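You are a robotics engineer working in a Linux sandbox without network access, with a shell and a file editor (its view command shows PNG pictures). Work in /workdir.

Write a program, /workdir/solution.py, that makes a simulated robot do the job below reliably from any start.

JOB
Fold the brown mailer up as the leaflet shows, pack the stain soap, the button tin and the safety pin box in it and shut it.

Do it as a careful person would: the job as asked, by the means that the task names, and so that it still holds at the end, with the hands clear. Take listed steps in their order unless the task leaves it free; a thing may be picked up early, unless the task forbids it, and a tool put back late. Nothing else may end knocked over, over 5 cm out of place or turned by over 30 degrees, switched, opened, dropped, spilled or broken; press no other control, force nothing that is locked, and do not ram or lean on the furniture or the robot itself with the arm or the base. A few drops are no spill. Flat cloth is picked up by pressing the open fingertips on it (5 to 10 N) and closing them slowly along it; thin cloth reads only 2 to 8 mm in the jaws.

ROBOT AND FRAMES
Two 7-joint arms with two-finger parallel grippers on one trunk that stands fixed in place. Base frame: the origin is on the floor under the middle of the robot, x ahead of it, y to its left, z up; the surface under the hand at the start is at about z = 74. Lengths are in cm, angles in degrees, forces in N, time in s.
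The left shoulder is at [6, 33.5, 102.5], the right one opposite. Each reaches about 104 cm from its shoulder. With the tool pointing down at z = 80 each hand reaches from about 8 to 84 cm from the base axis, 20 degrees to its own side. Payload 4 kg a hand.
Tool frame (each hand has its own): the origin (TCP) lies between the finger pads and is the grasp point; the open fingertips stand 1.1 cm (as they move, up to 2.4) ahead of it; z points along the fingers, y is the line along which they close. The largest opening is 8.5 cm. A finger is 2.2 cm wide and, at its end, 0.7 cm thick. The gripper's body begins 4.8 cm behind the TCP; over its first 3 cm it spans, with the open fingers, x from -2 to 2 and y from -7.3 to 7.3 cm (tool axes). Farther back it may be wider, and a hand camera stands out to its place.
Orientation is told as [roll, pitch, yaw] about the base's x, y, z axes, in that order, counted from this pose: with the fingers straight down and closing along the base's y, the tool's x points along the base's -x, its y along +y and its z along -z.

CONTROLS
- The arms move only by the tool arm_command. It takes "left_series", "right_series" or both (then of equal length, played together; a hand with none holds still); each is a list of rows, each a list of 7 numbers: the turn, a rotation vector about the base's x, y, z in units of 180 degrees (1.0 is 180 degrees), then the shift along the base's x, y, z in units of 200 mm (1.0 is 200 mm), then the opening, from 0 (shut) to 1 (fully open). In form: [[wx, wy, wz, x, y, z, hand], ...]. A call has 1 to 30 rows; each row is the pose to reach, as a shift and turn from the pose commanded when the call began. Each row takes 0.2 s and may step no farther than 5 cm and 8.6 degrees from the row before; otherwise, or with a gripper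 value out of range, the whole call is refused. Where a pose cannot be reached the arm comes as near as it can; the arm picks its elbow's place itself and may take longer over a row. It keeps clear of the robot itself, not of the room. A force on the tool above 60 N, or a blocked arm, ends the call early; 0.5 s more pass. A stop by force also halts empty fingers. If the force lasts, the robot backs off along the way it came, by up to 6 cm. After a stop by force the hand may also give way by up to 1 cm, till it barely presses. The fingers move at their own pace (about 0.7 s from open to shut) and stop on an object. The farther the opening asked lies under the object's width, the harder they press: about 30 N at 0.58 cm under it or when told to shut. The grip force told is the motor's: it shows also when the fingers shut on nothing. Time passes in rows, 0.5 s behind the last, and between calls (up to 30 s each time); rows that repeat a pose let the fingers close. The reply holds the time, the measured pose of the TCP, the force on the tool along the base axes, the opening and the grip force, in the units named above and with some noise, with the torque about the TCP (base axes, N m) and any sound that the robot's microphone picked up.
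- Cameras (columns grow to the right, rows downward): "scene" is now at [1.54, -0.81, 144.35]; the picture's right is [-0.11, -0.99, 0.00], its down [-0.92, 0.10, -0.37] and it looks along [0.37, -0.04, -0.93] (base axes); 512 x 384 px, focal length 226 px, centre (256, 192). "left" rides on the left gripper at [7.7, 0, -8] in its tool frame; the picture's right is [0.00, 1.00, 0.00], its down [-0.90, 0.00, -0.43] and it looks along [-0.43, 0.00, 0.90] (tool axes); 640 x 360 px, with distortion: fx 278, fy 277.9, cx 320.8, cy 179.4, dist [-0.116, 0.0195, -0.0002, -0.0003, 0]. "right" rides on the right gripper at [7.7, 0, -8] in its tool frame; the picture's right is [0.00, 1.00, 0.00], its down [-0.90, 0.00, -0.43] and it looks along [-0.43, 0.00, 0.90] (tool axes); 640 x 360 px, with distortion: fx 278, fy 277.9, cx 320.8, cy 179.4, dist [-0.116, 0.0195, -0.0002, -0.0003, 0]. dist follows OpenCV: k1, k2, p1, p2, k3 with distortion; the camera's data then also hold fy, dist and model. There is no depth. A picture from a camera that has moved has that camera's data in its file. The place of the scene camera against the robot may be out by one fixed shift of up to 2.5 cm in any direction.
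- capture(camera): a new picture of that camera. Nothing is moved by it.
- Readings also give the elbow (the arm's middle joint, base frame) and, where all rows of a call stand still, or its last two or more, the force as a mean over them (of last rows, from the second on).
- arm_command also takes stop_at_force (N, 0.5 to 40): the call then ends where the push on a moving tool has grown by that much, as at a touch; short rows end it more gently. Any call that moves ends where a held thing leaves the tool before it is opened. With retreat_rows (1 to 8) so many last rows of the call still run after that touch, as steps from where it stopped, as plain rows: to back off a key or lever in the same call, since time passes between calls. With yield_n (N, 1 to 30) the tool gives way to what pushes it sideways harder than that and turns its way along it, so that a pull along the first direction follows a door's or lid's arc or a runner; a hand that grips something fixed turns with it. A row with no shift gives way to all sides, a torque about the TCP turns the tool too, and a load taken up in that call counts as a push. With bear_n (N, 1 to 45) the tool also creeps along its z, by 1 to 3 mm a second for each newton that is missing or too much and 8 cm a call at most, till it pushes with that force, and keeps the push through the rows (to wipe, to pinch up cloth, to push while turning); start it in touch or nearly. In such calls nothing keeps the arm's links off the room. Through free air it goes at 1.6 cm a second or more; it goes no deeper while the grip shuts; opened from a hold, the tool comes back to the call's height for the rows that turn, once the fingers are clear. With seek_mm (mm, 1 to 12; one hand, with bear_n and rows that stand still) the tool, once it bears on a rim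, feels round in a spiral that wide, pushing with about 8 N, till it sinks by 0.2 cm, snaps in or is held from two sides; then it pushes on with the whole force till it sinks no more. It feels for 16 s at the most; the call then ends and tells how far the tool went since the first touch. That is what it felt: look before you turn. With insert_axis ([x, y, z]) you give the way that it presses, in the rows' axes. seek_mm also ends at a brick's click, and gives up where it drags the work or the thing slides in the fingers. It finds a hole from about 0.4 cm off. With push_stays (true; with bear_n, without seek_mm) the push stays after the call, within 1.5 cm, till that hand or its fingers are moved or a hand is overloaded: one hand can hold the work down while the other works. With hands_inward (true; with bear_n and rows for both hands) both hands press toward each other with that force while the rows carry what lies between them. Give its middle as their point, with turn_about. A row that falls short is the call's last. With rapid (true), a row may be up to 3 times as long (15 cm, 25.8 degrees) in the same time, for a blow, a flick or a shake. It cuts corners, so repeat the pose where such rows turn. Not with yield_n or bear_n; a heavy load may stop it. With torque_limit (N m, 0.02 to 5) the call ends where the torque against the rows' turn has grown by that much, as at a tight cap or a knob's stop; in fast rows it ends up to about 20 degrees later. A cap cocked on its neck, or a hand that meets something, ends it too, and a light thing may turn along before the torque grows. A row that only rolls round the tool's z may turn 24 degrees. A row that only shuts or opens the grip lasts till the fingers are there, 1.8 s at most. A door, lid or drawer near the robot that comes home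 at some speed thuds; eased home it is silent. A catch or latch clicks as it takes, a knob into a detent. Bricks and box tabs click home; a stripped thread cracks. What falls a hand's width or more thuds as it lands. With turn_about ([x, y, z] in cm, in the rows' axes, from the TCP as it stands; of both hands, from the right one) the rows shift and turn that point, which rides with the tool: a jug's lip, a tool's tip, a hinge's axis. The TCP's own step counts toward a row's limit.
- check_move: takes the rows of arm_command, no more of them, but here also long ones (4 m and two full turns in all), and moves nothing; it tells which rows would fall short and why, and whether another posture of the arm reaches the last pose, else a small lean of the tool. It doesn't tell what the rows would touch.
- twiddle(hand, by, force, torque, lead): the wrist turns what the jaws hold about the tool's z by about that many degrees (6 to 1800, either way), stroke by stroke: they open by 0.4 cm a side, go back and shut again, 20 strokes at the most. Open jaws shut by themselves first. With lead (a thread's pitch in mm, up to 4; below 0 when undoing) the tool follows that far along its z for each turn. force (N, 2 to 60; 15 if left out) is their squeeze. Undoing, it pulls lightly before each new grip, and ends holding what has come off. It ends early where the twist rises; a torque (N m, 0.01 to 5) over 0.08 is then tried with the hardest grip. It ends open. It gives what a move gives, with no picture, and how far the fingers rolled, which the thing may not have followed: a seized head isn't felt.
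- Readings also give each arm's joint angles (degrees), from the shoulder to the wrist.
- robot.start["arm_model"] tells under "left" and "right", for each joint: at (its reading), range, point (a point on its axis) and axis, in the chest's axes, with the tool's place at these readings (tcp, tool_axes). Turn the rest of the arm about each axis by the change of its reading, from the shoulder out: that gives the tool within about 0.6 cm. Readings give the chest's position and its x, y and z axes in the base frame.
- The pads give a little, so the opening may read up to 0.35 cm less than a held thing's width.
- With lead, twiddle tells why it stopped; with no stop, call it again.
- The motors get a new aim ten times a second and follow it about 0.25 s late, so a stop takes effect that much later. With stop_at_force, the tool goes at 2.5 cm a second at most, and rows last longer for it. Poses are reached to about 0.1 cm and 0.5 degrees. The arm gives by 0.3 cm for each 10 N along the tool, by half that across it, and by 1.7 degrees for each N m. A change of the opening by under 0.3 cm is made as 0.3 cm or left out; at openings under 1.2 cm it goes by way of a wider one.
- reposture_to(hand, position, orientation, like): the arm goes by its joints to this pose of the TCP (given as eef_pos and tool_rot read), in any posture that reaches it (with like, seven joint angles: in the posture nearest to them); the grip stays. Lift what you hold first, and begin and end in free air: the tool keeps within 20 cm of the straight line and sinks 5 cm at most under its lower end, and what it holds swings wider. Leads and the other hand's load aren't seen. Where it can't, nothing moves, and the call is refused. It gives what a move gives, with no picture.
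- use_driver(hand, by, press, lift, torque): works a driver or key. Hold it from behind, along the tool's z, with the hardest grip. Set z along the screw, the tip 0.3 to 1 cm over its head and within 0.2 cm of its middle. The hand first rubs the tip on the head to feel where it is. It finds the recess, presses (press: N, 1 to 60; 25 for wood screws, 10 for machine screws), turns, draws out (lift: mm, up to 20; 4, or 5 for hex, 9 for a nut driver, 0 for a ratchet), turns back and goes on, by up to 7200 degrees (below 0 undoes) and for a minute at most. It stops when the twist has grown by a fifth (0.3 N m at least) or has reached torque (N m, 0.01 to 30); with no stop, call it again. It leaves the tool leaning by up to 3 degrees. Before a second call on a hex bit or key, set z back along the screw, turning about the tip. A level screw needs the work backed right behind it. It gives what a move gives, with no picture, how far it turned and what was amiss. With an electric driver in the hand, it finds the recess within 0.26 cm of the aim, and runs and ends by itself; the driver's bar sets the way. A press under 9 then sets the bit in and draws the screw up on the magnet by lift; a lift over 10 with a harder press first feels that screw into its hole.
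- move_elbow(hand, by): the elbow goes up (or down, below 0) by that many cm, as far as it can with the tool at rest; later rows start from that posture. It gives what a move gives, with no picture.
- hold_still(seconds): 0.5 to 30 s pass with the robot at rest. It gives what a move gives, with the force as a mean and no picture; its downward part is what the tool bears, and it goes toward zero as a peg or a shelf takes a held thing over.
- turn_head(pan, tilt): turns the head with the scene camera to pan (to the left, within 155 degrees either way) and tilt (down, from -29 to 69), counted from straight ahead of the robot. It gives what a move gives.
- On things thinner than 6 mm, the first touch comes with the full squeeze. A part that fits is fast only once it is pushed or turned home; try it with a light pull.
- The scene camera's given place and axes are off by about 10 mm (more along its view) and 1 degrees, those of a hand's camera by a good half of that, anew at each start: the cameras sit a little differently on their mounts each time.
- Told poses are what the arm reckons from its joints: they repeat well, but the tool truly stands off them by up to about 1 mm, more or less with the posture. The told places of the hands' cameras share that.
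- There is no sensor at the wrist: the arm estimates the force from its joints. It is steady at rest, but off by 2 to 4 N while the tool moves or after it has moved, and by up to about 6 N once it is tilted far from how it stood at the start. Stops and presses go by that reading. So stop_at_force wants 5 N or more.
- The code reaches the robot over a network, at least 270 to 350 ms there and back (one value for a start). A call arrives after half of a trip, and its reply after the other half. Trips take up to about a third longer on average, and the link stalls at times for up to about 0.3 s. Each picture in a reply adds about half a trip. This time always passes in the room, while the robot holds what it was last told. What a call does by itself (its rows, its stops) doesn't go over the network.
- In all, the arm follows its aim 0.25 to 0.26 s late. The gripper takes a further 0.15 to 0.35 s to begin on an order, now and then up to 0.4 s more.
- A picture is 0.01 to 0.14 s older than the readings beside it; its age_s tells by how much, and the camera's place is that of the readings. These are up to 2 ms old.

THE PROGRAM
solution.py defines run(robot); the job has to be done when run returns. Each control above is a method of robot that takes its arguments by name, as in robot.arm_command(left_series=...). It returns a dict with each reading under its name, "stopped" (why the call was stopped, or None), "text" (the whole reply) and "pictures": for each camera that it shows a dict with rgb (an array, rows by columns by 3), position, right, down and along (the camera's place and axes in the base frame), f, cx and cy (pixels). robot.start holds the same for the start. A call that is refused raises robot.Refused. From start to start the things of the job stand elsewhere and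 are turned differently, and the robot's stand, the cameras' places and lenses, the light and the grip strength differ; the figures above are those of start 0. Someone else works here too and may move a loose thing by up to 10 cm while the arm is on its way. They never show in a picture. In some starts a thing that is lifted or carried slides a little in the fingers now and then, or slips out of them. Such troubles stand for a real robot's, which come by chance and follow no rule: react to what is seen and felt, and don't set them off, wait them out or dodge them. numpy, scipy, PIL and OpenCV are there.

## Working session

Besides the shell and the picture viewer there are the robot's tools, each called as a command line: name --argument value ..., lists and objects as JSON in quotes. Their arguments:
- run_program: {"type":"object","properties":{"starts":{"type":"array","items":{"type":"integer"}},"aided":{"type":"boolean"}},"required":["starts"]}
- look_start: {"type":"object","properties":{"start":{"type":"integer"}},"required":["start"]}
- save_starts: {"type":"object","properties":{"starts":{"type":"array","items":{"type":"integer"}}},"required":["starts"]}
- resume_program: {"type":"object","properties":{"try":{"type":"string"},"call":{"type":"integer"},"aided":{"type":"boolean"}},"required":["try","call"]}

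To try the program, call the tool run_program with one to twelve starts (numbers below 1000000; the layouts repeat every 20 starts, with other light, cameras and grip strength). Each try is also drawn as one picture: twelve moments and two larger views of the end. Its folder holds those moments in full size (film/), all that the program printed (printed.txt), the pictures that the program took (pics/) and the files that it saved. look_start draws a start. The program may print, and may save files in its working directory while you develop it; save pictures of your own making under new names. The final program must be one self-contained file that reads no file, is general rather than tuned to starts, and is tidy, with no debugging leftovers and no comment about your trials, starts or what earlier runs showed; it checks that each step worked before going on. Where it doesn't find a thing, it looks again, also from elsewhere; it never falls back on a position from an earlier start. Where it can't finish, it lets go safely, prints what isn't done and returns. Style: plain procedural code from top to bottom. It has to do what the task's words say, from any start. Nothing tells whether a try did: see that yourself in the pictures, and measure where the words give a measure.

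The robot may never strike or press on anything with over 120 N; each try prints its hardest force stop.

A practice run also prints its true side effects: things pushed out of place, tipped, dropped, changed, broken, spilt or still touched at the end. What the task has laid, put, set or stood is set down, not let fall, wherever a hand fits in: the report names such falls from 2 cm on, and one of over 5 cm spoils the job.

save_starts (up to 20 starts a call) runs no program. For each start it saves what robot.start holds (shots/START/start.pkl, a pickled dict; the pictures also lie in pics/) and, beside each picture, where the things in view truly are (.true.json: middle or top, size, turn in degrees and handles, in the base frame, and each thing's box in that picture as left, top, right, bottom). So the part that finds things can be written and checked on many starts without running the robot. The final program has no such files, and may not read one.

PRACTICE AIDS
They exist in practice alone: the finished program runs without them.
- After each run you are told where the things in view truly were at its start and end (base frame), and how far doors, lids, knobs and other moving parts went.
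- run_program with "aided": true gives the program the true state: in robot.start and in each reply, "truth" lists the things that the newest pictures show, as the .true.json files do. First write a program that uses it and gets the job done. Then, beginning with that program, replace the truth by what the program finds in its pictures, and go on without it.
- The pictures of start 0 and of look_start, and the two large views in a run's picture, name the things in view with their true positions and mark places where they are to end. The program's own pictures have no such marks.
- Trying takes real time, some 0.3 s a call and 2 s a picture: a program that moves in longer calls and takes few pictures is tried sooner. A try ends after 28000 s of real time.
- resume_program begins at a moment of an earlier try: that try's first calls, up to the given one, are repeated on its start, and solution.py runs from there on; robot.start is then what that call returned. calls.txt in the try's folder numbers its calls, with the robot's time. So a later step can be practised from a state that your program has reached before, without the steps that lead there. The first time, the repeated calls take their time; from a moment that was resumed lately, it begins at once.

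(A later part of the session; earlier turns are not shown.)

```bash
    """Holds the mailer down with the fingertips."""
    go(side, [upon(u, v, height, rotation, opening), upon(u, v, 1.3, rotation, opening)])
    go(side, [upon(u, v, CARD - depth, rotation, opening)], speed=.5)


def lift_off(side, height=18):
    go(side, [raised(now[side], height)])
    rest(side)
E
cat > src/b_see.py <<'E'


# ---------------------------------------------------------------- seeing

VIEW_SIZE = (800, 450)


def outline_samples(outline):
    """Points along a panel's outline, and the outline's direction at each."""
    corners = np.array(outline, float)
    points, directions = [], []
    for a, b in zip(corners, np.roll(corners, -1, axis=0)):
        count = int(round(np.linalg.norm(b - a) / .7))
        points += [vec(*(a + (b - a) * (k + .5) / count), 0) for k in range(count)]
        directions += [vec(*unit(b - a), 0)] * count
    return np.array(points), np.array(directions)


SAMPLES = {name: outline_samples(panel[3]) for name, panel in PANELS.items()}


def prepare(picture, side):
    """A view without lens distortion or colour cast; its tone is 1 on card, -1 on the table, 0 if dark."""
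    lens = np.array([[picture['f'], 0, picture['cx'] - .5], [0, picture['fy'], picture['cy'] - .5], [0, 0, 1]])
    pinhole = np.array([[picture['f'], 0, VIEW_SIZE[0] / 2], [0, picture['f'], VIEW_SIZE[1] / 2], [0, 0, 1]])
    maps = cv2.initUndistortRectifyMap(lens, np.array(picture['dist']), None, pinhole, VIEW_SIZE, cv2.CV_32FC1)
    rgb = cv2.GaussianBlur(cv2.remap(picture['rgb'].astype(np.float32), *maps, cv2.INTER_LINEAR), (0, 0), .8) + 1
    tint = np.log(rgb / rgb[..., 1:2])
    lit = rgb.max(axis=2) > 50
    if ('cast', side) not in now:
        table = lit & (tint[..., 0] < -.07) & (rgb[..., 1] > 80)
        if table.sum() > 10000:
            now['cast', side] = np.median(tint[table], axis=0) - vec(-.165, 0, -.03)
    tint = (tint - now.get(('cast', side), 0)).astype(np.float32)
    return {'side': side, 'f': picture['f'], 'eye': np.array(picture['position']), 'tint': tint, 'rgb': rgb,
            'axes': np.column_stack([picture['right'], picture['down'], picture['along']]),
            'tone': np.clip(tint[..., 0] / .1, -1, 1) * lit}


def take_view(side):
    return prepare(now['robot'].capture(camera=NAME[side])['pictures'][NAME[side]], side)


def camera(view, state):
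    """The camera's place, axes and focal length, with the corrections to its mount."""
    mount = vec(*(state['mount', view['side'], k] for k in range(7)))
    axes = view['axes'] @ cv2.Rodrigues(np.radians(mount[3:6]))[0]
    return view['eye'] + view['axes'] @ mount[:3], axes, view['f'] * (1 + mount[6] / 100)


def project(view, state, points):
    eye, axes, focal = camera(view, state)
    local = (points - eye) @ axes
    return local[..., :2] / np.maximum(local[..., 2:], 1) * focal + np.array(VIEW_SIZE) / 2


def sample(image, pixels):
    grid = pixels.astype(np.float32).reshape(-1, pixels.shape[-2], 2)
    return cv2.remap(image, grid, None, cv2.INTER_LINEAR).reshape(pixels.shape[:-1])


def world_frames(state):
    axes, origin = turn([0, 0, 1], state['yaw']), vec(state['x'], state['y'], TABLE)
    return {name: (axes @ rotation, axes @ shift + origin) for name, (rotation, shift) in panel_frames(state).items()}


def outline_points(state):
    """All outline samples in the base frame: on the underside, on the top side, and a step further along."""
    parts = []
    for name, (rotation, shift) in world_frames(state).items():
        points, directions = SAMPLES[name]
        parts.append(np.stack([points, points + vec(0, 0, CARD), points + .1 * directions]) @ rotation.T + shift)
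    return np.concatenate(parts, axis=1)


def silhouette(view, state):
    mask = np.zeros(VIEW_SIZE[::-1], np.uint8)
    for name, (rotation, shift) in world_frames(state).items():
        for z in (0, CARD):
            corners = np.array([(u, v, z) for u, v in PANELS[name][3]]) @ rotation.T + shift
            cv2.fillPoly(mask, [np.round(project(view, state, corners) * 8).astype(np.int32)], 1, shift=3)
    return mask


def match_outline(view, state, window):
    """Pairs the model's silhouette with card-to-table edges up to window pixels from it.

    Returns the paired samples with their normals and aims, and the number of samples that the
    picture contradicts.
    """
    under, over, along = project(view, state, outline_points(state))
    normal = (along - under)[:, ::-1] * (1, -1)
    normal /= np.linalg.norm(normal, axis=1, keepdims=True) + 1e-9
    mask = silhouette(view, state).astype(np.float32)
    middle = (under + over) / 2
    ahead, behind = sample(mask, middle + 3.5 * normal), sample(mask, middle - 3.5 * normal)
    normal *= np.sign(behind - ahead)[:, None]
    face = (((over - under) * normal).sum(axis=1) > 0).astype(int)
    pixels = np.where(face[:, None], over, under)
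    steps = np.arange(-window - 3, window + 4)
    profile = sample(view['tone'], pixels[:, None] + steps[:, None] * normal[:, None])
    drop = profile[:, :-6] - profile[:, 6:]
    best = np.argmax(drop - .3 * abs(steps[3:-3]) / window, axis=1)
    on_rim = abs(behind - ahead) > .9
    paired = np.flatnonzero(on_rim & (drop[np.arange(len(best)), best] > 1.4))
    crossing = profile[paired[:, None], best[paired, None] + np.arange(7)]
    card = (crossing - crossing[:, -1:]) / (crossing[:, :1] - crossing[:, -1:])
    distance = steps[best[paired]] + card.sum(axis=1) - .5
    aims = (pixels[paired] * normal[paired]).sum(axis=1) + distance
    wrong = on_rim & ((profile[:, 0] < -.6) | (profile[:, window + 3:].min(axis=1) > .6))
    return (face[paired], paired), normal[paired], aims, wrong.sum()


def fit(views, spread):
    """Refines the entries of the model named in spread, which tells how far each may be off.

    Returns the new model and the share of its visible outline that the views bear out.
    """
    names = list(spread)
    prior, width = vec(*(model[name] for name in names)), vec(*spread.values())
    values = prior.copy()

    def misfit(trial, matches):
        state = {**model, **dict(zip(names, trial))}
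        points = outline_points(state)
        return np.concatenate([(project(view, state, points[index]) * normal).sum(axis=1) - aims
                               for view, (index, normal, aims, _) in zip(views, matches)])

    for window in (18, 12, 8, 5, 3, 3):
        matches = [match_outline(view, {**model, **dict(zip(names, values))}, window) for view in views]
        errors = misfit(values, matches)
        slopes = np.column_stack([(misfit(values + step, matches) - errors) / .01 for step in .01 * np.eye(len(names))])
        change = np.zeros(len(names))
        for _ in range(4):
            weighted = slopes.T * .3 / (1 + ((errors + slopes @ change) / (window / 4)) ** 2)
            change = -np.linalg.solve(weighted @ slopes + np.diag(width ** -2),
                                      weighted @ errors + (values - prior) / width ** 2)
        values += change
    good, bad = (abs(errors) < 2.5).sum(), sum(match[3] for match in matches)
    return {**model, **dict(zip(names, values))}, good / (good + bad + 8)


def search_place(views, distance, angle):
    """Tries the mailer at all places within this distance and turn, and keeps the one most on card."""
    points = []
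    for name, (rotation, shift) in panel_frames(model).items():
        rim = SAMPLES[name][0]
        points += list((.85 * rim[::4] + .15 * rim.mean(axis=0)) @ rotation.T + shift)
    steps = np.arange(-distance, distance + .1, 1.3)
    places = box_origin() + np.array([(x, y, 0) for x in steps for y in steps])
    scores = {}
    for yaw in model['yaw'] + np.arange(-angle, angle + .1, 4):
        cloud = places[:, None] + np.array(points) @ turn([0, 0, 1], yaw).T
        score = sum(sample(view['tone'], project(view, model, cloud)).sum(axis=1) for view in views)
        scores[(*places[score.argmax(), :2], yaw)] = score.max()
    model.update(zip(('x', 'y', 'yaw'), max(scores, key=scores.get)))


def search_folds(views, names):
    """Tries each of these creases at all angles, and keeps the one whose silhouette covers the card best."""
    gains = [np.where(view['tone'] == 0, 0, view['tone'] - .3).astype(np.float32) for view in views]

    def score(name, angle):
        state = {**model, name: angle}
        covered = sum(cv2.sumElems(gain * silhouette(view, state))[0] for view, gain in zip(views, gains))
        return covered - .5 * abs(angle - model[name])

    for name in names * min(len(names), 2):
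        model[name] = max(range(-6, 100, 6), key=lambda angle: score(name, angle))


def locate(views, unsure=()):
    """Updates the mailer's place and folds from these views; unsure creases may stand at any angle."""
    believed = dict(model)
    for search in (False, True):
        if search:
            search_place(views, 14, 32)
        search_folds(views, list(unsure))
        spread = {name: 5 for name in PANELS if believed[name] or name in unsure}
        state, share = fit(views, {'x': 2, 'y': 2, 'yaw': 5, **spread})
        if share > .75:
            model.update(state)
            return True
        model.update(believed)
    return False


def look(*unsure):
    """Finds the mailer from the rest poses, or else from further out."""
    if locate([take_view(LEFT), take_view(RIGHT)], unsure):
        return
    for u, v, yaw in ((-8, 19, 180), (-4, 20, 90)):
        move({side: [at(u, v * side, 27, lean(0, 0, yaw * side), 1)] for side in NAME})
        found = locate([take_view(LEFT), take_view(RIGHT)], unsure)
        rest(LEFT, RIGHT)
        if found:
            return
    raise Stuck('the mailer is not to be seen')


# ---------------------------------------------------------------- the first survey

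MAP_X, MAP_Y = np.arange(5, 95, .5), np.arange(-70, 90, .5)


def park_pose(side):
    return [vec(38, model['y'] + 32 * side, TABLE + 26), compose(0, 0, 90 * side), 1]


def find_blank(views):
    """Finds the flat blank anywhere in front of the robot."""
    mounts = {('mount', side, k): .5 for side in NAME for k in range(6)}
    for shift in (0, 15, -15):
        model.update(x=40, y=15, yaw=0)
        if shift:
            move({side: [[vec(40, shift + 22 * side, TABLE + 28), compose(0, 0, 0), 1]] for side in NAME})
            views = [take_view(LEFT), take_view(RIGHT)]
        search_place(views, 26, 60)
        state, share = fit(views, {'x': 3, 'y': 3, 'yaw': 5, **mounts})
        if share > .75:
            model.update(state)
            return
    raise Stuck('the mailer is not to be seen')


def calibrate():
    """Looks at the blank from all round, to learn how the cameras sit on the hands. Returns the views."""
    views = []
    for side in NAME:
        move({hand: [park_pose(hand)] for hand in NAME})
        for x, y, z, to_x, to_y, yaw in ((-3, 0, 24, 0, 0, 0), (3, 0, 14, 0, 15, 90),
                                         (10, 2, 23, -8, 0, 180), (2, 8, 17, 0, 12, 255)):
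            position = vec(model['x'] + x, model['y'] + y * side, TABLE + z)
            go(side, [[position, compose(-to_y * side, to_x, (yaw if yaw or side == RIGHT else 20) * side), 1]])
            views.append(take_view(side))
    mounts = {('mount', side, k): .7 if k < 6 else .3 for side in NAME for k in range(7)}
    state, _ = fit(views, {'x': 3, 'y': 3, 'yaw': 5, **mounts})
    model.update(state)
    if min(fit([view], {'x': .01})[1] for view in views) < .75:
        return None
    return views


def map_table(views):
    """Notes the table's front edge and how far each place on it is from the things that stand there."""
    grid = np.stack([*np.meshgrid(MAP_X, MAP_Y, indexing='ij'), np.full((len(MAP_X), len(MAP_Y)), TABLE)], axis=2)
    table, card = np.zeros(grid.shape[:2], bool), np.zeros(grid.shape[:2], np.uint8)
    for view in views:
        table |= sample(view['tone'], project(view, model, grid)) < -.8
    table = cv2.morphologyEx(table.astype(np.uint8), cv2.MORPH_OPEN, np.ones((3, 3)))
    now['edge'] = MAP_X[np.argmax(table.sum(axis=1) > 30)] - .25
    for name, (rotation, shift) in world_frames(model).items():
        corners = np.array([(u, v, 0) for u, v in PANELS[name][3]]) @ rotation.T + shift
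        cv2.fillPoly(card, [np.round(map_cells(corners)).astype(np.int32)], 1)
    free = cv2.morphologyEx(table | card, cv2.MORPH_CLOSE, np.ones((5, 5)))
    free[MAP_X < now['edge'] + 1] = 1
    now['room'] = cv2.distanceTransform(free, cv2.DIST_L2, 5) / 2


def map_cells(points):
    return (points[..., 1::-1] - (MAP_Y[0], MAP_X[0])) * 2


def survey():
    views = [prepare(now['robot'].start['pictures'][NAME[side]], side) for side in NAME]
    for _ in range(3):
        model.update({('mount', side, k): 0 for side in NAME for k in range(7)})
        find_blank(views)
        views = calibrate()
        move({side: [park_pose(side)] for side in NAME})
        if views:
            map_table(views)
            rest(LEFT, RIGHT)
            return
        views = [take_view(LEFT), take_view(RIGHT)]
    raise Stuck('the cameras do not agree on where the mailer is')


def best_place(x, reach):
    """The y that leaves the mailer, squared up at x, and fingers at its sides most room."""
    shape = outline_points({**model, 'x': x, 'y': 0, 'yaw': 0})[0]
    shape = np.vstack([shape[shape[:, 2] < TABLE + 8], [(x, side * reach, TABLE) for side in NAME]])
    options = np.arange(-10, 45, .5)
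    room = sample(now['room'], map_cells(shape + options[:, None, None] * vec(0, 1, 0))).min(axis=1)
    return options[np.argmax(np.minimum(room, 2.5) - .02 * abs(options - 13))]
E
cat > src/c_fold.py <<'E'


# ---------------------------------------------------------------- folding

def slide(x, reach):
    """Drags the mailer by both flat side flaps until it lies square at x."""
    goal = vec(x, best_place(x, reach), 0)

    def fingers(z):
        return {side: upon(0, 13.5 * side, z, lean(8, 14 * side, 90 * side)) for side in NAME}

    for _ in range(4):
        start = vec(model['x'], model['y'], model['yaw'])
        if np.all(abs(goal - start) < (.8, .8, 2.5)):
            return
        move({side: [fingers(16)[side], fingers(1.3)[side]] for side in NAME})
        move({side: [fingers(-.45)[side]] for side in NAME}, speed=.5)
        paths = {side: [] for side in NAME}
        for place in np.linspace(start, goal, 12):
            model.update(zip(('x', 'y', 'yaw'), place))
            for side in NAME:
                paths[side].append(fingers(-.45)[side])
        move(paths, speed=.6)
        move({side: [fingers(1.3)[side]] for side in NAME}, speed=.6)
        move({side: [fingers(16)[side]] for side in NAME})
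        rest(LEFT, RIGHT)
        look()
    raise Stuck('the mailer does not slide into place')


def feel_edge(side, rotation, crease, outward, radius):
    """Feels for the table and for a flat flap's free edge with the side of the shut fingers.

    Returns a function for poses on the edge's arc about the crease: at an angle, pressed in by bite,
    and with the fingertips drop below the edge.
    """
    def beside(distance, z):
        return at(*(crease + outward * (distance + PAD_WIDE)), z, rotation)

    go(side, [beside(radius + .9, 14), beside(radius + .9, 1)])
    go(side, [beside(radius + .9, -.25)] * 3, speed=.4)
    floor = fingertip(side)[2] - .04
    if floor > .2:
        raise Stuck('the fingers came down on something')
    go(side, [beside(radius + .9, floor)])
    for depth in (.35, .65, .95, 1.25):
        go(side, [beside(radius - depth, floor)] * 3, speed=.4)
        edge = (fingertip(side)[:2] - crease) @ outward - PAD_WIDE
        if edge - (radius - depth) > .25:
            return lambda angle, bite, drop=0: beside(edge - radius + (radius - bite) * cos(angle),
                                                      floor + max(0, (radius - bite) * sin(angle) - drop))
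    raise Stuck('the edge of the card is not felt')


def first_lift(side, arc, keys):
    """Raises a flat flap by friction on its edge, first a little and then far enough to leave a gap under it."""
    go(side, [arc(0, .3)] * 2 + [arc(angle, .3) for angle in (*range(1, 12), 11)]
       + [arc(9, .15), arc(6, 0), arc(3, -.5), arc(2, -1), arc(0, -1)])
    go(side, [arc(0, -.3)] + [arc(*keys[0])] * 3 + [arc(*key) for key in through(keys, 9)])
    go(side, [arc(20, .3), arc(10, 0), arc(6, -.8), arc(0, -.8)], speed=1)


def fold_front():
    v = -3.5
    press(LEFT, .5, -2, lean(24, 0, 180), .8, 1.3)
    go(RIGHT, [at(-11, -17, 18, lean(0, 0, 0))])
    if model['front'] < 6:
        arc = feel_edge(RIGHT, lean(0, 0, 0), vec(-5.65, v), vec(-1, 0), 6.25)
        go(RIGHT, [arc(0, 1.3)] * 3 + [arc(angle, 1.3) for angle in range(0, 41, 2)])
        go(RIGHT, [arc(25, .2), arc(15, -.5), arc(5, -.8)])
    else:
        go(RIGHT, [at(-13.8, v, 12, lean(0, 0, 0))])

    def pushing(angle):
        rotation = lean(np.interp(angle, [45, 110], [0, -20]), 0, 0)
        if angle > 80:
            return against(*outside('front', {'front': angle}, -10.45, v), rotation)
        point = outside('front', {'front': angle}, -11.9 + np.interp(angle, [30, 60], [.5, 0]), v)[0]
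        return at(*point, rotation, 0, vec(-PAD_WIDE, 0, -np.clip(point[2] - .2, 0, 1.4)))

    go(RIGHT, [at(-13.8, v, .2, lean(0, 0, 0))] + [pushing(angle) for angle in range(5, 60, 3)]
       + [pushing(angle) for angle in (*range(60, 146, 5), 145)], speed=1)
    go(RIGHT, [pushing(angle) for angle in range(140, 59, -10)] + [at(-11, v, 12, lean(-8, 0, 0)),
                                                                   at(-9, -17, 18, lean(0, 0, 0))])
    rest(RIGHT)
    lift_off(LEFT)
    model['front'] = 73
    look('front')
    return model['front'] > 55


def start_lid():
    """Lifts the tuck's edge off the table and pushes the lid over by it, which starts the back wall's crease."""
    upright, v = lean(0, 0, 0), 0
    go(LEFT, [at(18, 10, 20, upright)])
    if model['back'] + model['lid'] < 5:
        press(RIGHT, 6.5, -4, lean(0, -30, -90), .6, .9)
        arc = feel_edge(LEFT, upright, vec(11.95, -4), vec(1, 0), 16.65)
        first_lift(LEFT, arc, [(0, .3), (10, .33), (19, .36), (29, .4)])
        go(RIGHT, [raised(now[RIGHT], 10)])
    go(RIGHT, [at(-1, -10, 13, lean(0, -30, -60), .6)])
    press(RIGHT, 1.5, 0, lean(-28, 0, 0), .6, 1.1, 10)

    def pushing(back):
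        folds = {'back': back, 'lid': np.interp(back, [0, 12, 36, 64], [9, 19, 28, 60]), 'tuck': 2 + .05 * back}
        tilt = np.interp(back, [0, 15, 36, 64], [0, 3, 15, 5])
        below = np.interp(sum(folds.values()) + tilt, [80, 100], [2.2, 0])
        point = outside('tuck', folds, 26.4 + below, v, -.05)[0]
        return at(*point, lean(tilt, 0, 0), 0, vec(1.15, 0, -below))

    go(LEFT, [at(31, v, max(fingertip(LEFT)[2], .1), upright), at(31, v, .1, upright)])
    go(LEFT, [at(29.5, v, .1, upright)], speed=.5)
    go(LEFT, [pushing(back) for back in range(0, 65, 2)] + [pushing(back) for back in range(60, 35, -4)]
       + [at(21, v, 17, upright), at(24, v, 21, upright), at(18, 10, 24, upright)])
    rest(LEFT)
    go(RIGHT, [raised(now[RIGHT], 10), at(-2, -16, 16, lean(0, -20, 0))])
    rest(RIGHT)
    model.update(back=25, lid=30, tuck=1)
    look('back', 'lid')
    return model['back'] > 15


def push_lid():
    """Pushes the lid forward low on its back, until there is room for a hand behind the back wall."""
    slanted = aim([.5, -.75, .43], [-.8, 0, .6])
    go(LEFT, [at(-2.5, 12, 21, lean(-8, 0, 0), .6)])
    press(LEFT, -2.5, -3, lean(-8, 0, 0), .6, 1.0, 21)

    def pushing(back, gap=0):
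        return against(*outside('lid', {'back': back, 'lid': 30}, 15.95, -6.8, gap), slanted)

    go(RIGHT, [at(3, -24, 16, lean(0, -20, 0)), at(15, -22, 12, slanted), at(18, -16, 6, slanted), pushing(25, 1.5)]
       + [pushing(back) for back in range(25, 101, 5)])
    go(RIGHT, [pushing(back) for back in range(95, 34, -10)] + [at(15, -18, 9, slanted), at(3, -24, 16, lean(0, -20, 0))])
    rest(RIGHT)
    go(LEFT, [raised(now[LEFT], 20), at(-2.5, 16, 21, lean(0, 0, 0))])
    rest(LEFT)
    model.update(back=44, lid=31)
    look('back', 'lid')
    return model['back'] > 33


def fold_back():
    behind = lean(5, 0, 180)

    def pushing(back):
        rotation = lean(np.interp(back, [60, 140], [37, 25]), 0, 180)
        return against(*outside('back', {'back': back}, 10.75, 0), rotation)

    go(RIGHT, [at(-3, -17, 15, lean(-28, 0, 0), .6)])
    press(RIGHT, -1.5, 0, lean(-28, 0, 0), .6, 1.0, 12)
    go(LEFT, [at(10, 18, 27, behind), at(24, 2, 27, behind), at(24, 0, 5, behind)]
       + [at(u, 0, z, lean(tilt, 0, 180)) for u, z, tilt in ((20, 4.5, 18), (17, 4, 25), (13.5, 3, 32))])
    go(LEFT, [pushing(back) for back in (*range(40, 147, 5), 147, 147)])
    go(LEFT, [pushing(back) for back in range(140, 55, -10)]
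       + [at(17, 0, 4, lean(25, 0, 180)), at(24, 0, 5, behind), at(24, 2, 27, behind), at(10, 18, 27, behind)])
    rest(LEFT)
    go(RIGHT, [raised(now[RIGHT], 12), at(-3, -17, 15, lean(-28, 0, 0))])
    rest(RIGHT)
    model.update(back=68, lid=-4)
    look('back', 'lid')
    return model['back'] > 57


def hold_floor(side):
    if side == LEFT:
        press(LEFT, -.5, 5.5, lean(-3, 10, 270), .25, 1.2, 16)
    else:
        go(RIGHT, [at(-2, -20, 20, lean(0, -10, 0), .4)])
        press(RIGHT, -1, -3, lean(0, -10, 0), .4, 1.2, 18)


def fold_ears(side):
    hold_floor(-side)
    names = ('front ear', side), ('back ear', side)
    for end, name in zip((-1, 1), names):
        if model[name] > 55:
            continue
        rotation = lean(-5 * end, 45 * side, 125 * side)

        def pushing(angle, gap=0):
            return against(*outside(name, {'front': 73, 'back': 73, name: angle}, 7.8 * end, 12.7 * side, gap), rotation)

        go(side, [at(10.5 * end, 20 * side, 10, rotation), at(10.5 * end, 18 * side, 3, rotation), pushing(0, 3)]
           + [pushing(angle) for angle in (*range(0, 147, 7), 147)])
        go(side, [pushing(angle) for angle in range(140, 59, -20)]
           + [at(3 * end, 17 * side, 4, rotation), at(3 * end, 20 * side, 10, rotation)])
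        model[name] = 77
    rest(side)
    lift_off(-side)
    look(*names)
    return min(model[name] for name in names) > 55


def flap_point(side, outer, top, inner, u, distance):
    """The underside of a side flap, distance from the inner wall's crease."""
    folds = {('outer', side): outer, ('top', side): top, ('inner', side): inner}
    return outside(('inner', side), folds, u, (16.3 + distance) * side)


def raise_side(side):
    """Lifts a side flap by its edge, which creases its top, and then pushes its outer wall up from below."""
    upright, slanted = lean(0, 0, 90 * side), lean(0, 48 * side, 90 * side)
    names = ('outer', side), ('top', side), ('inner', side)

    def spot(outer, roll, distance):
        return flap_point(side, outer, roll - min(15, roll / 2), min(15, roll / 2), 0, distance)

    def on_edge(outer, roll):
        point = spot(outer, roll, 6.15)[0]
        point -= .3 * unit(point - vec(0, 9.3 * side, 0))
        return at(0, point[1] + PAD_WIDE * side, max(.15, point[2] - .8), upright)

    def on_face(outer, roll, distance=2):
        return against(*spot(outer, roll, distance), slanted)

    hold_floor(-side)
    if sum(model[name] for name in names) < 25:
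        arc = feel_edge(side, upright, vec(0, 9.3 * side), vec(0, side), 13.15)
        first_lift(side, arc, [(0, .28), (10, .3), (19, .42), (28, .72)])
        go(side, [on_edge(0, 8)] * 2 + [on_edge(*key) for key in through([(0, 8), (10, 20), (15, 32), (12, 55), (6, 88)], 5)]
           + [on_edge(2, 70), on_edge(0, 50), at(0, 23.5 * side, 4, upright)])
    else:
        go(side, [at(0, 24 * side, 14, upright), at(0, 24 * side, 4, upright)])
    go(side, [at(0, 23 * side, 3, slanted)])
    go(side, [upon(0, v * side, .15, slanted) for v in (21, 18)], speed=1.5)
    go(side, [on_face(*key) for key in through([(3, 42, 2.2), (25, 50, 2), (55, 55, 2), (84, 60, 2)], 6)]
       + [on_face(70, 55), on_face(55, 48), on_face(35, 40), at(0, 22 * side, 10, slanted), at(0, 22 * side, 19, upright)])
    rest(side)
    lift_off(-side)
    model.update(zip(names, (42, 40, 5)))
    look(*names[:2])
    return model[names[0]] > 25 and model[names[1]] + model[names[2]] > 25


def squeeze_ears(side):
    """Pulls the front and back walls upright by closing the fingers on the slanted corners of their ears."""
    def pose(angle, height):
        u = 5.65 + 5.2 * cos(angle) - 3.9 * sin(angle)
        z = .15 + 5.2 * sin(angle) + 3.9 * cos(angle) + height
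        v = np.interp(angle, [66, 80], [9.8, 9.1]) * side
        return at(0, v, z, lean(0, 0, 270 * side), 2 * (u - PAD_THICK) / STROKE)

    go(side, [pose(66, 10), pose(66, 1), pose(66, 1)])
    go(side, [pose(66, -.25)] * 2, speed=.3)
    for angle in (72, 78, 84, 90, 95, 89.5):
        go(side, [pose(angle, -.3)] * 4)


def wall_tool(side, roll=0):
    """The tool's turn for pinching a side wall, its camera clear of the lid."""
    upright = compose(0, -15, 180) if side == LEFT else compose(0, 0, 0)
    return box_axes() @ turn([1, 0, 0], -side * roll) @ upright


def on_wall(side, z, width, roll=0):
    """The fingers on either side of a side wall, the outer one where the upright wall belongs."""
    return at(-.5 if side == LEFT else 0, (9.45 - max(width, .9) / 2) * side, z, wall_tool(side, roll), width / STROKE)


def roll_inner(side):
    """Rolls the inner wall over the ears and pinches it to the outer wall. Returns the double wall's thickness."""
    u = -.5 if side == LEFT else 0

    def inner_finger(point, roll, width, offset):
        position, rotation, opening = at(*point, wall_tool(side, roll), width / STROKE)
        across = rotation[:, 1] * np.sign(rotation[:, 1] @ box_axes()[:, 1] * side)
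        return [position + across * (width / 2 + offset), rotation, opening]

    def pushing(outer, fold, distance, roll, offset):
        return inner_finger(flap_point(side, outer, fold / 2, fold / 2, u, distance)[0], roll, 7, offset)

    def clasping(outer, fold, height):
        inside = flap_point(side, outer, fold / 2, fold / 2, u, 4.5)[0]
        span = outside(('outer', side), {('outer', side): outer}, u, (9.3 + height) * side)[0] - inside
        return inner_finger(inside, np.degrees(np.arctan2(-span[2], span[1] * side)), np.linalg.norm(span), 0)

    go(side, [inner_finger(vec(u, 20 * side, 17), 45, 7, .65), inner_finger(vec(u, 18 * side, 9), 45, 7, .65)])
    go(side, [pushing(45, 55, 3.8, 45, .65), pushing(52, 75, 4, 38, .65)], speed=1)
    go(side, [pushing(58, 90, 4.1, 32, .3), pushing(65, 100, 4.3, 30, 0)], speed=1)
    for key in ((75, 108, 3.4), (86, 115, 3), (90, 128, 2.5), (90, 140, 2.2), (90, 160, 2)):
        go(side, [clasping(*key)] * 3, speed=1)
        if reading(side, 'wrist_force')[2] > 16:
            raise Stuck('the inner wall jams')
    for z, width in ((1.1, 3.2), (1.1, 2.4), (1.25, 1.6), (1.4, .85), (1.4, 0)):
        go(side, [on_wall(side, z, width)] * 4)
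    for _ in range(3):
        if reading(side, 'gripper_width') < 1.05:
            break
        go(side, [on_wall(side, 1.4, 0, roll) for roll in (6, -6, 6, 0, 0)])
    thickness = float(reading(side, 'gripper_width'))
    go(side, [on_wall(side, 1.4, 3)] * 5)
    return thickness


def seat_wall(side):
    """Presses on a double wall's top, which clicks its tabs into the floor's slots."""
    def above(z):
        return at(-1.5, 8.9 * side, z, lean(0, 0, 270 if side == LEFT else -90))

    go(side, [on_wall(side, 9, 3), above(9)] + [above(8)] * 3)
    go(side, [above(5.5)] * 3, speed=.5)
    go(side, [above(9), at(-3, 14 * side, 20, now[side][1])])


def roll_side(side):
    if side == RIGHT:
        go(RIGHT, [at(0, -21, 20, lean(0, -30, 0), .8)])
        squeeze_ears(LEFT)
    else:
        go(RIGHT, [at(-2, -20, 18, lean(0, 0, 0), .35), on_wall(RIGHT, 10, 3), on_wall(RIGHT, 2, 3)] + [on_wall(RIGHT, 2, 0)] * 5)
        go(LEFT, [at(-2, 22, 22, lean(-10, 15, 180), .8)])
        swing_elbow(LEFT, -25)
    thickness = roll_inner(side)
    go(-side, [[now[-side][0] + vec(0, 0, 1), None, .35]] * 4)
    lift_off(-side, 12)
    seat_wall(side)
    rest(side)
    model.update({'front': 88, 'back': 88, ('outer', side): 89, ('top', side): 88, ('inner', side): 92,
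                  ('front ear', side): 90, ('back ear', side): 90})
    look(('outer', side))
    return thickness < 1.2 and model['outer', side] > 80


def hold_front(side):
    """Pinches the front wall."""
    rotation = lean(0, 8 * side, 270 * side)
    go(side, [at(-5.75, 4 * side, 13, rotation, .3), at(-5.75, 4 * side, 3.2, rotation, .3)])
    if not .03 < grip(side, 0) < .6:
        raise Stuck('the front wall is not in the fingers')


def release_front(side):
    grip(side, 2.5)
    go(side, [drawn_back(now[side], 12)])
    rest(side)


def bring_tray(x):
    """Slides the folded tray, by its front wall, to where both hands reach it well."""
    goal = vec(x, best_place(x, 14), 0)
    if np.any(abs(goal - vec(model['x'], model['y'], model['yaw'])) > (2.5, 2.5, 5)):
        hold_front(LEFT)
        model.update(zip(('x', 'y', 'yaw'), goal))
        go(LEFT, [at(-5.75, 4, 3.2, lean(0, 8, 270))], speed=1)
        release_front(LEFT)
        look()


def bend_tuck():
    """Pinches the tuck from the side and rolls it over."""
    def pinching(angle, opening, out=0):
        rotation, shift = panel_frames({'back': 89, 'lid': -4, 'tuck': angle})['tuck']
        return at(*(rotation @ vec(26.5, -5.6 - out, CARD / 2) + shift), aim([0, -1, 0], -rotation[:, 0]), opening)

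    start = max(model['tuck'], 0)
    hold_front(LEFT)
    go(RIGHT, [at(0, -22, 22, lean(0, 0, 0), .4), pinching(start, .4, 16)])
    swing_elbow(RIGHT, 10)
    go(RIGHT, [pinching(start, .4, 10), pinching(start, .4)])
    grip(RIGHT, 0)
    go(RIGHT, [pinching(angle, 0) for angle in (*np.linspace(start, 142, 28), 142, *np.linspace(142, 72, 10))])
    go(RIGHT, [pinching(72, .25)] * 4 + [pinching(72, .25, 12), at(0, -22, 22, lean(0, 0, 0), .4)])
    rest(RIGHT)
    release_front(LEFT)
    model['tuck'] = 72
    look('tuck')
    return model['tuck'] > 50


def bend_wing(side):
    name, rotation = ('wing', side), lean(-5, 48 * side, 125 * side)

    def pushing(angle, gap=0):
        folds = {'back': 89, 'lid': np.interp(angle, [0, 25, 90, 147], [-4, 8, -3, -12]), name: angle}
        return against(*outside(name, folds, 15.25, 11.6 * side, gap), rotation)

    hold_front(-side)
    go(side, [at(9.5, 23 * side, 19, rotation)])
    swing_elbow(side, 5)
    go(side, [at(9.5, 21 * side, 17, rotation), at(9.5, 17 * side, 11, rotation), pushing(0, 2)]
       + [pushing(angle) for angle in (*range(0, 148, 7), 147)])
    now['reply'] = now['robot'].hold_still(seconds=8)
    go(side, [pushing(angle) for angle in range(140, 59, -20)] + [at(2, 17 * side, 11, rotation), at(2, 21 * side, 17, rotation)])
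    rest(side)
    release_front(-side)
    model[name] = 82
    look(name)
    return model[name] > 66
E
cat > src/d_pack.py <<'E'
E
cat > src/e_run.py <<'E'


# ---------------------------------------------------------------- the job

def let_go():
    """Opens the fingers a little and draws both hands back and up, out of the work."""
    for side in NAME:
        now[side] = [*measured(side), min(1, float(reading(side, 'gripper_width')) / STROKE + .2)]
        try:
            go(side, [now[side]] * 4)
            height = fingertip(side)[2]
            if height < 18:
                go(side, [drawn_back(now[side], 6)], speed=2)
                go(side, [raised(now[side], max(0, 20 - fingertip(side)[2]))])
        except Stuck:
            pass


def attempt(task, step, *arguments):
    """Runs a step until its own check passes."""
    now['task'] = task
    for _ in range(3):
        try:
            if step(*arguments) is not False:
                return
        except Stuck as trouble:
            print(f'{task}: {trouble}')
            let_go()
            rest(LEFT, RIGHT)
            look()
    raise Stuck('it failed three times')


def begin(robot):
    now.clear()
    now.update(robot=robot, reply=robot.start, task='finding the mailer')
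    model.clear()
    model.update(dict.fromkeys(PANELS, 0))
    for side in NAME:
        now[side] = [*measured(side), 1]


def steps():
    edge = now['edge']
    work = min(43, edge + 20)
    return [('squaring the blank', slide, edge + 15, 0),
            ('folding the front wall', fold_front),
            ('pulling the blank forward', slide, max(edge + 8, 31), 0),
            ('lifting the lid', start_lid),
            ('raising the lid', push_lid),
            ('folding the back wall', fold_back),
            ('pushing the blank back', slide, work, 25.5),
            ('folding the left ears', fold_ears, LEFT),
            ('folding the right ears', fold_ears, RIGHT),
            ('raising the right wall', raise_side, RIGHT),
            ('raising the left wall', raise_side, LEFT),
            ('rolling the right wall', roll_side, RIGHT),
            ('rolling the left wall', roll_side, LEFT),
            ('moving the tray', bring_tray, work),
            ('bending the tuck', bend_tuck),
            ('bending the right wing', bend_wing, RIGHT),
            ('bending the left wing', bend_wing, LEFT)]


def run(robot):
    begin(robot)
    try:
        survey()
        for step in steps():
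            attempt(*step)
    except (Stuck, robot.Refused) as trouble:
        let_go()
        print(f"Not done, from {now['task']} on: {trouble}")
E
cat src/[a-e]_*.py > sol.py; python3 - <<'E'
import pickle,time,numpy as np
import sol
from sol import *
L=pickle.load(open('dev/lay.pkl','rb'))
for n in range(20):
    s=pickle.load(open(f'shots/{n}/start.pkl','rb'))
    class R: start=s
    begin(R); t=time.time()
    views=[prepare(s['pictures'][NAME[k]],k) for k in NAME]
    model.update({('mount', side, k): 0 for side in NAME for k in range(7)}); model.update(x=40,y=15,yaw=0)
    search_place(views,26,60); c=[round(model[k],1) for k in('x','y','yaw')]; t1=time.time()
    st,sh=fit(views,{'x':3,'y':3,'yaw':5,**{('mount',side,k):.5 for side in NAME for k in range(6)}})
    b=L[n]['T']['brown mailer']
    print(n,np.round([st['x']-b['centre'][0],st['y']-b['centre'][1],st['yaw']-b['yaw']-90],2),round(sh,2),round(t1-t,1),round(time.time()-t1,1))
E
```

```text
0 [0.88 0.12 0.43] 0.98 2.2 0.2
1 [ 0.56  0.39 -0.4 ] 0.98 1.7 0.1
2 [-0.3  -0.1  -0.99] 0.97 1.5 0.2
3 [-0.26  0.18  0.38] 0.97 2.3 0.3
4 [-0.65 -0.2  -0.46] 0.97 1.6 0.1
5 [0.02 0.02 0.38] 0.98 1.6 0.1
6 [ 0.26 -0.23 -0.48] 0.97 2.1 0.2
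7 [-0.1   0.22 -0.04] 0.97 1.7 0.1
8 [-0.17  0.02 -0.15] 0.97 1.5 0.2
9 [ 0.01  0.52 -0.72] 0.97 2.0 0.2
10 [-0.41  0.58  0.03] 0.97 1.5 0.2
11 [-0.47 -0.18  0.54] 0.97 1.7 0.2
12 [ 0.22 -0.03  0.23] 0.97 1.7 0.2
13 [-0.51  0.56 -0.35] 0.98 1.6 0.1
14 [-0.03  0.17 -0.55] 0.97 1.6 0.1
15 [-0.34 -0.26 -0.08] 0.98 1.7 0.2
16 [-0.35 -0.27  0.29] 0.97 1.4 0.1
17 [ 0.09 -0.12  0.82] 0.96 1.8 0.2
18 [ 0.08  0.08 -0.04] 0.97 1.7 0.2
19 [-0.21  0.03  0.77] 0.96 1.4 0.2
```

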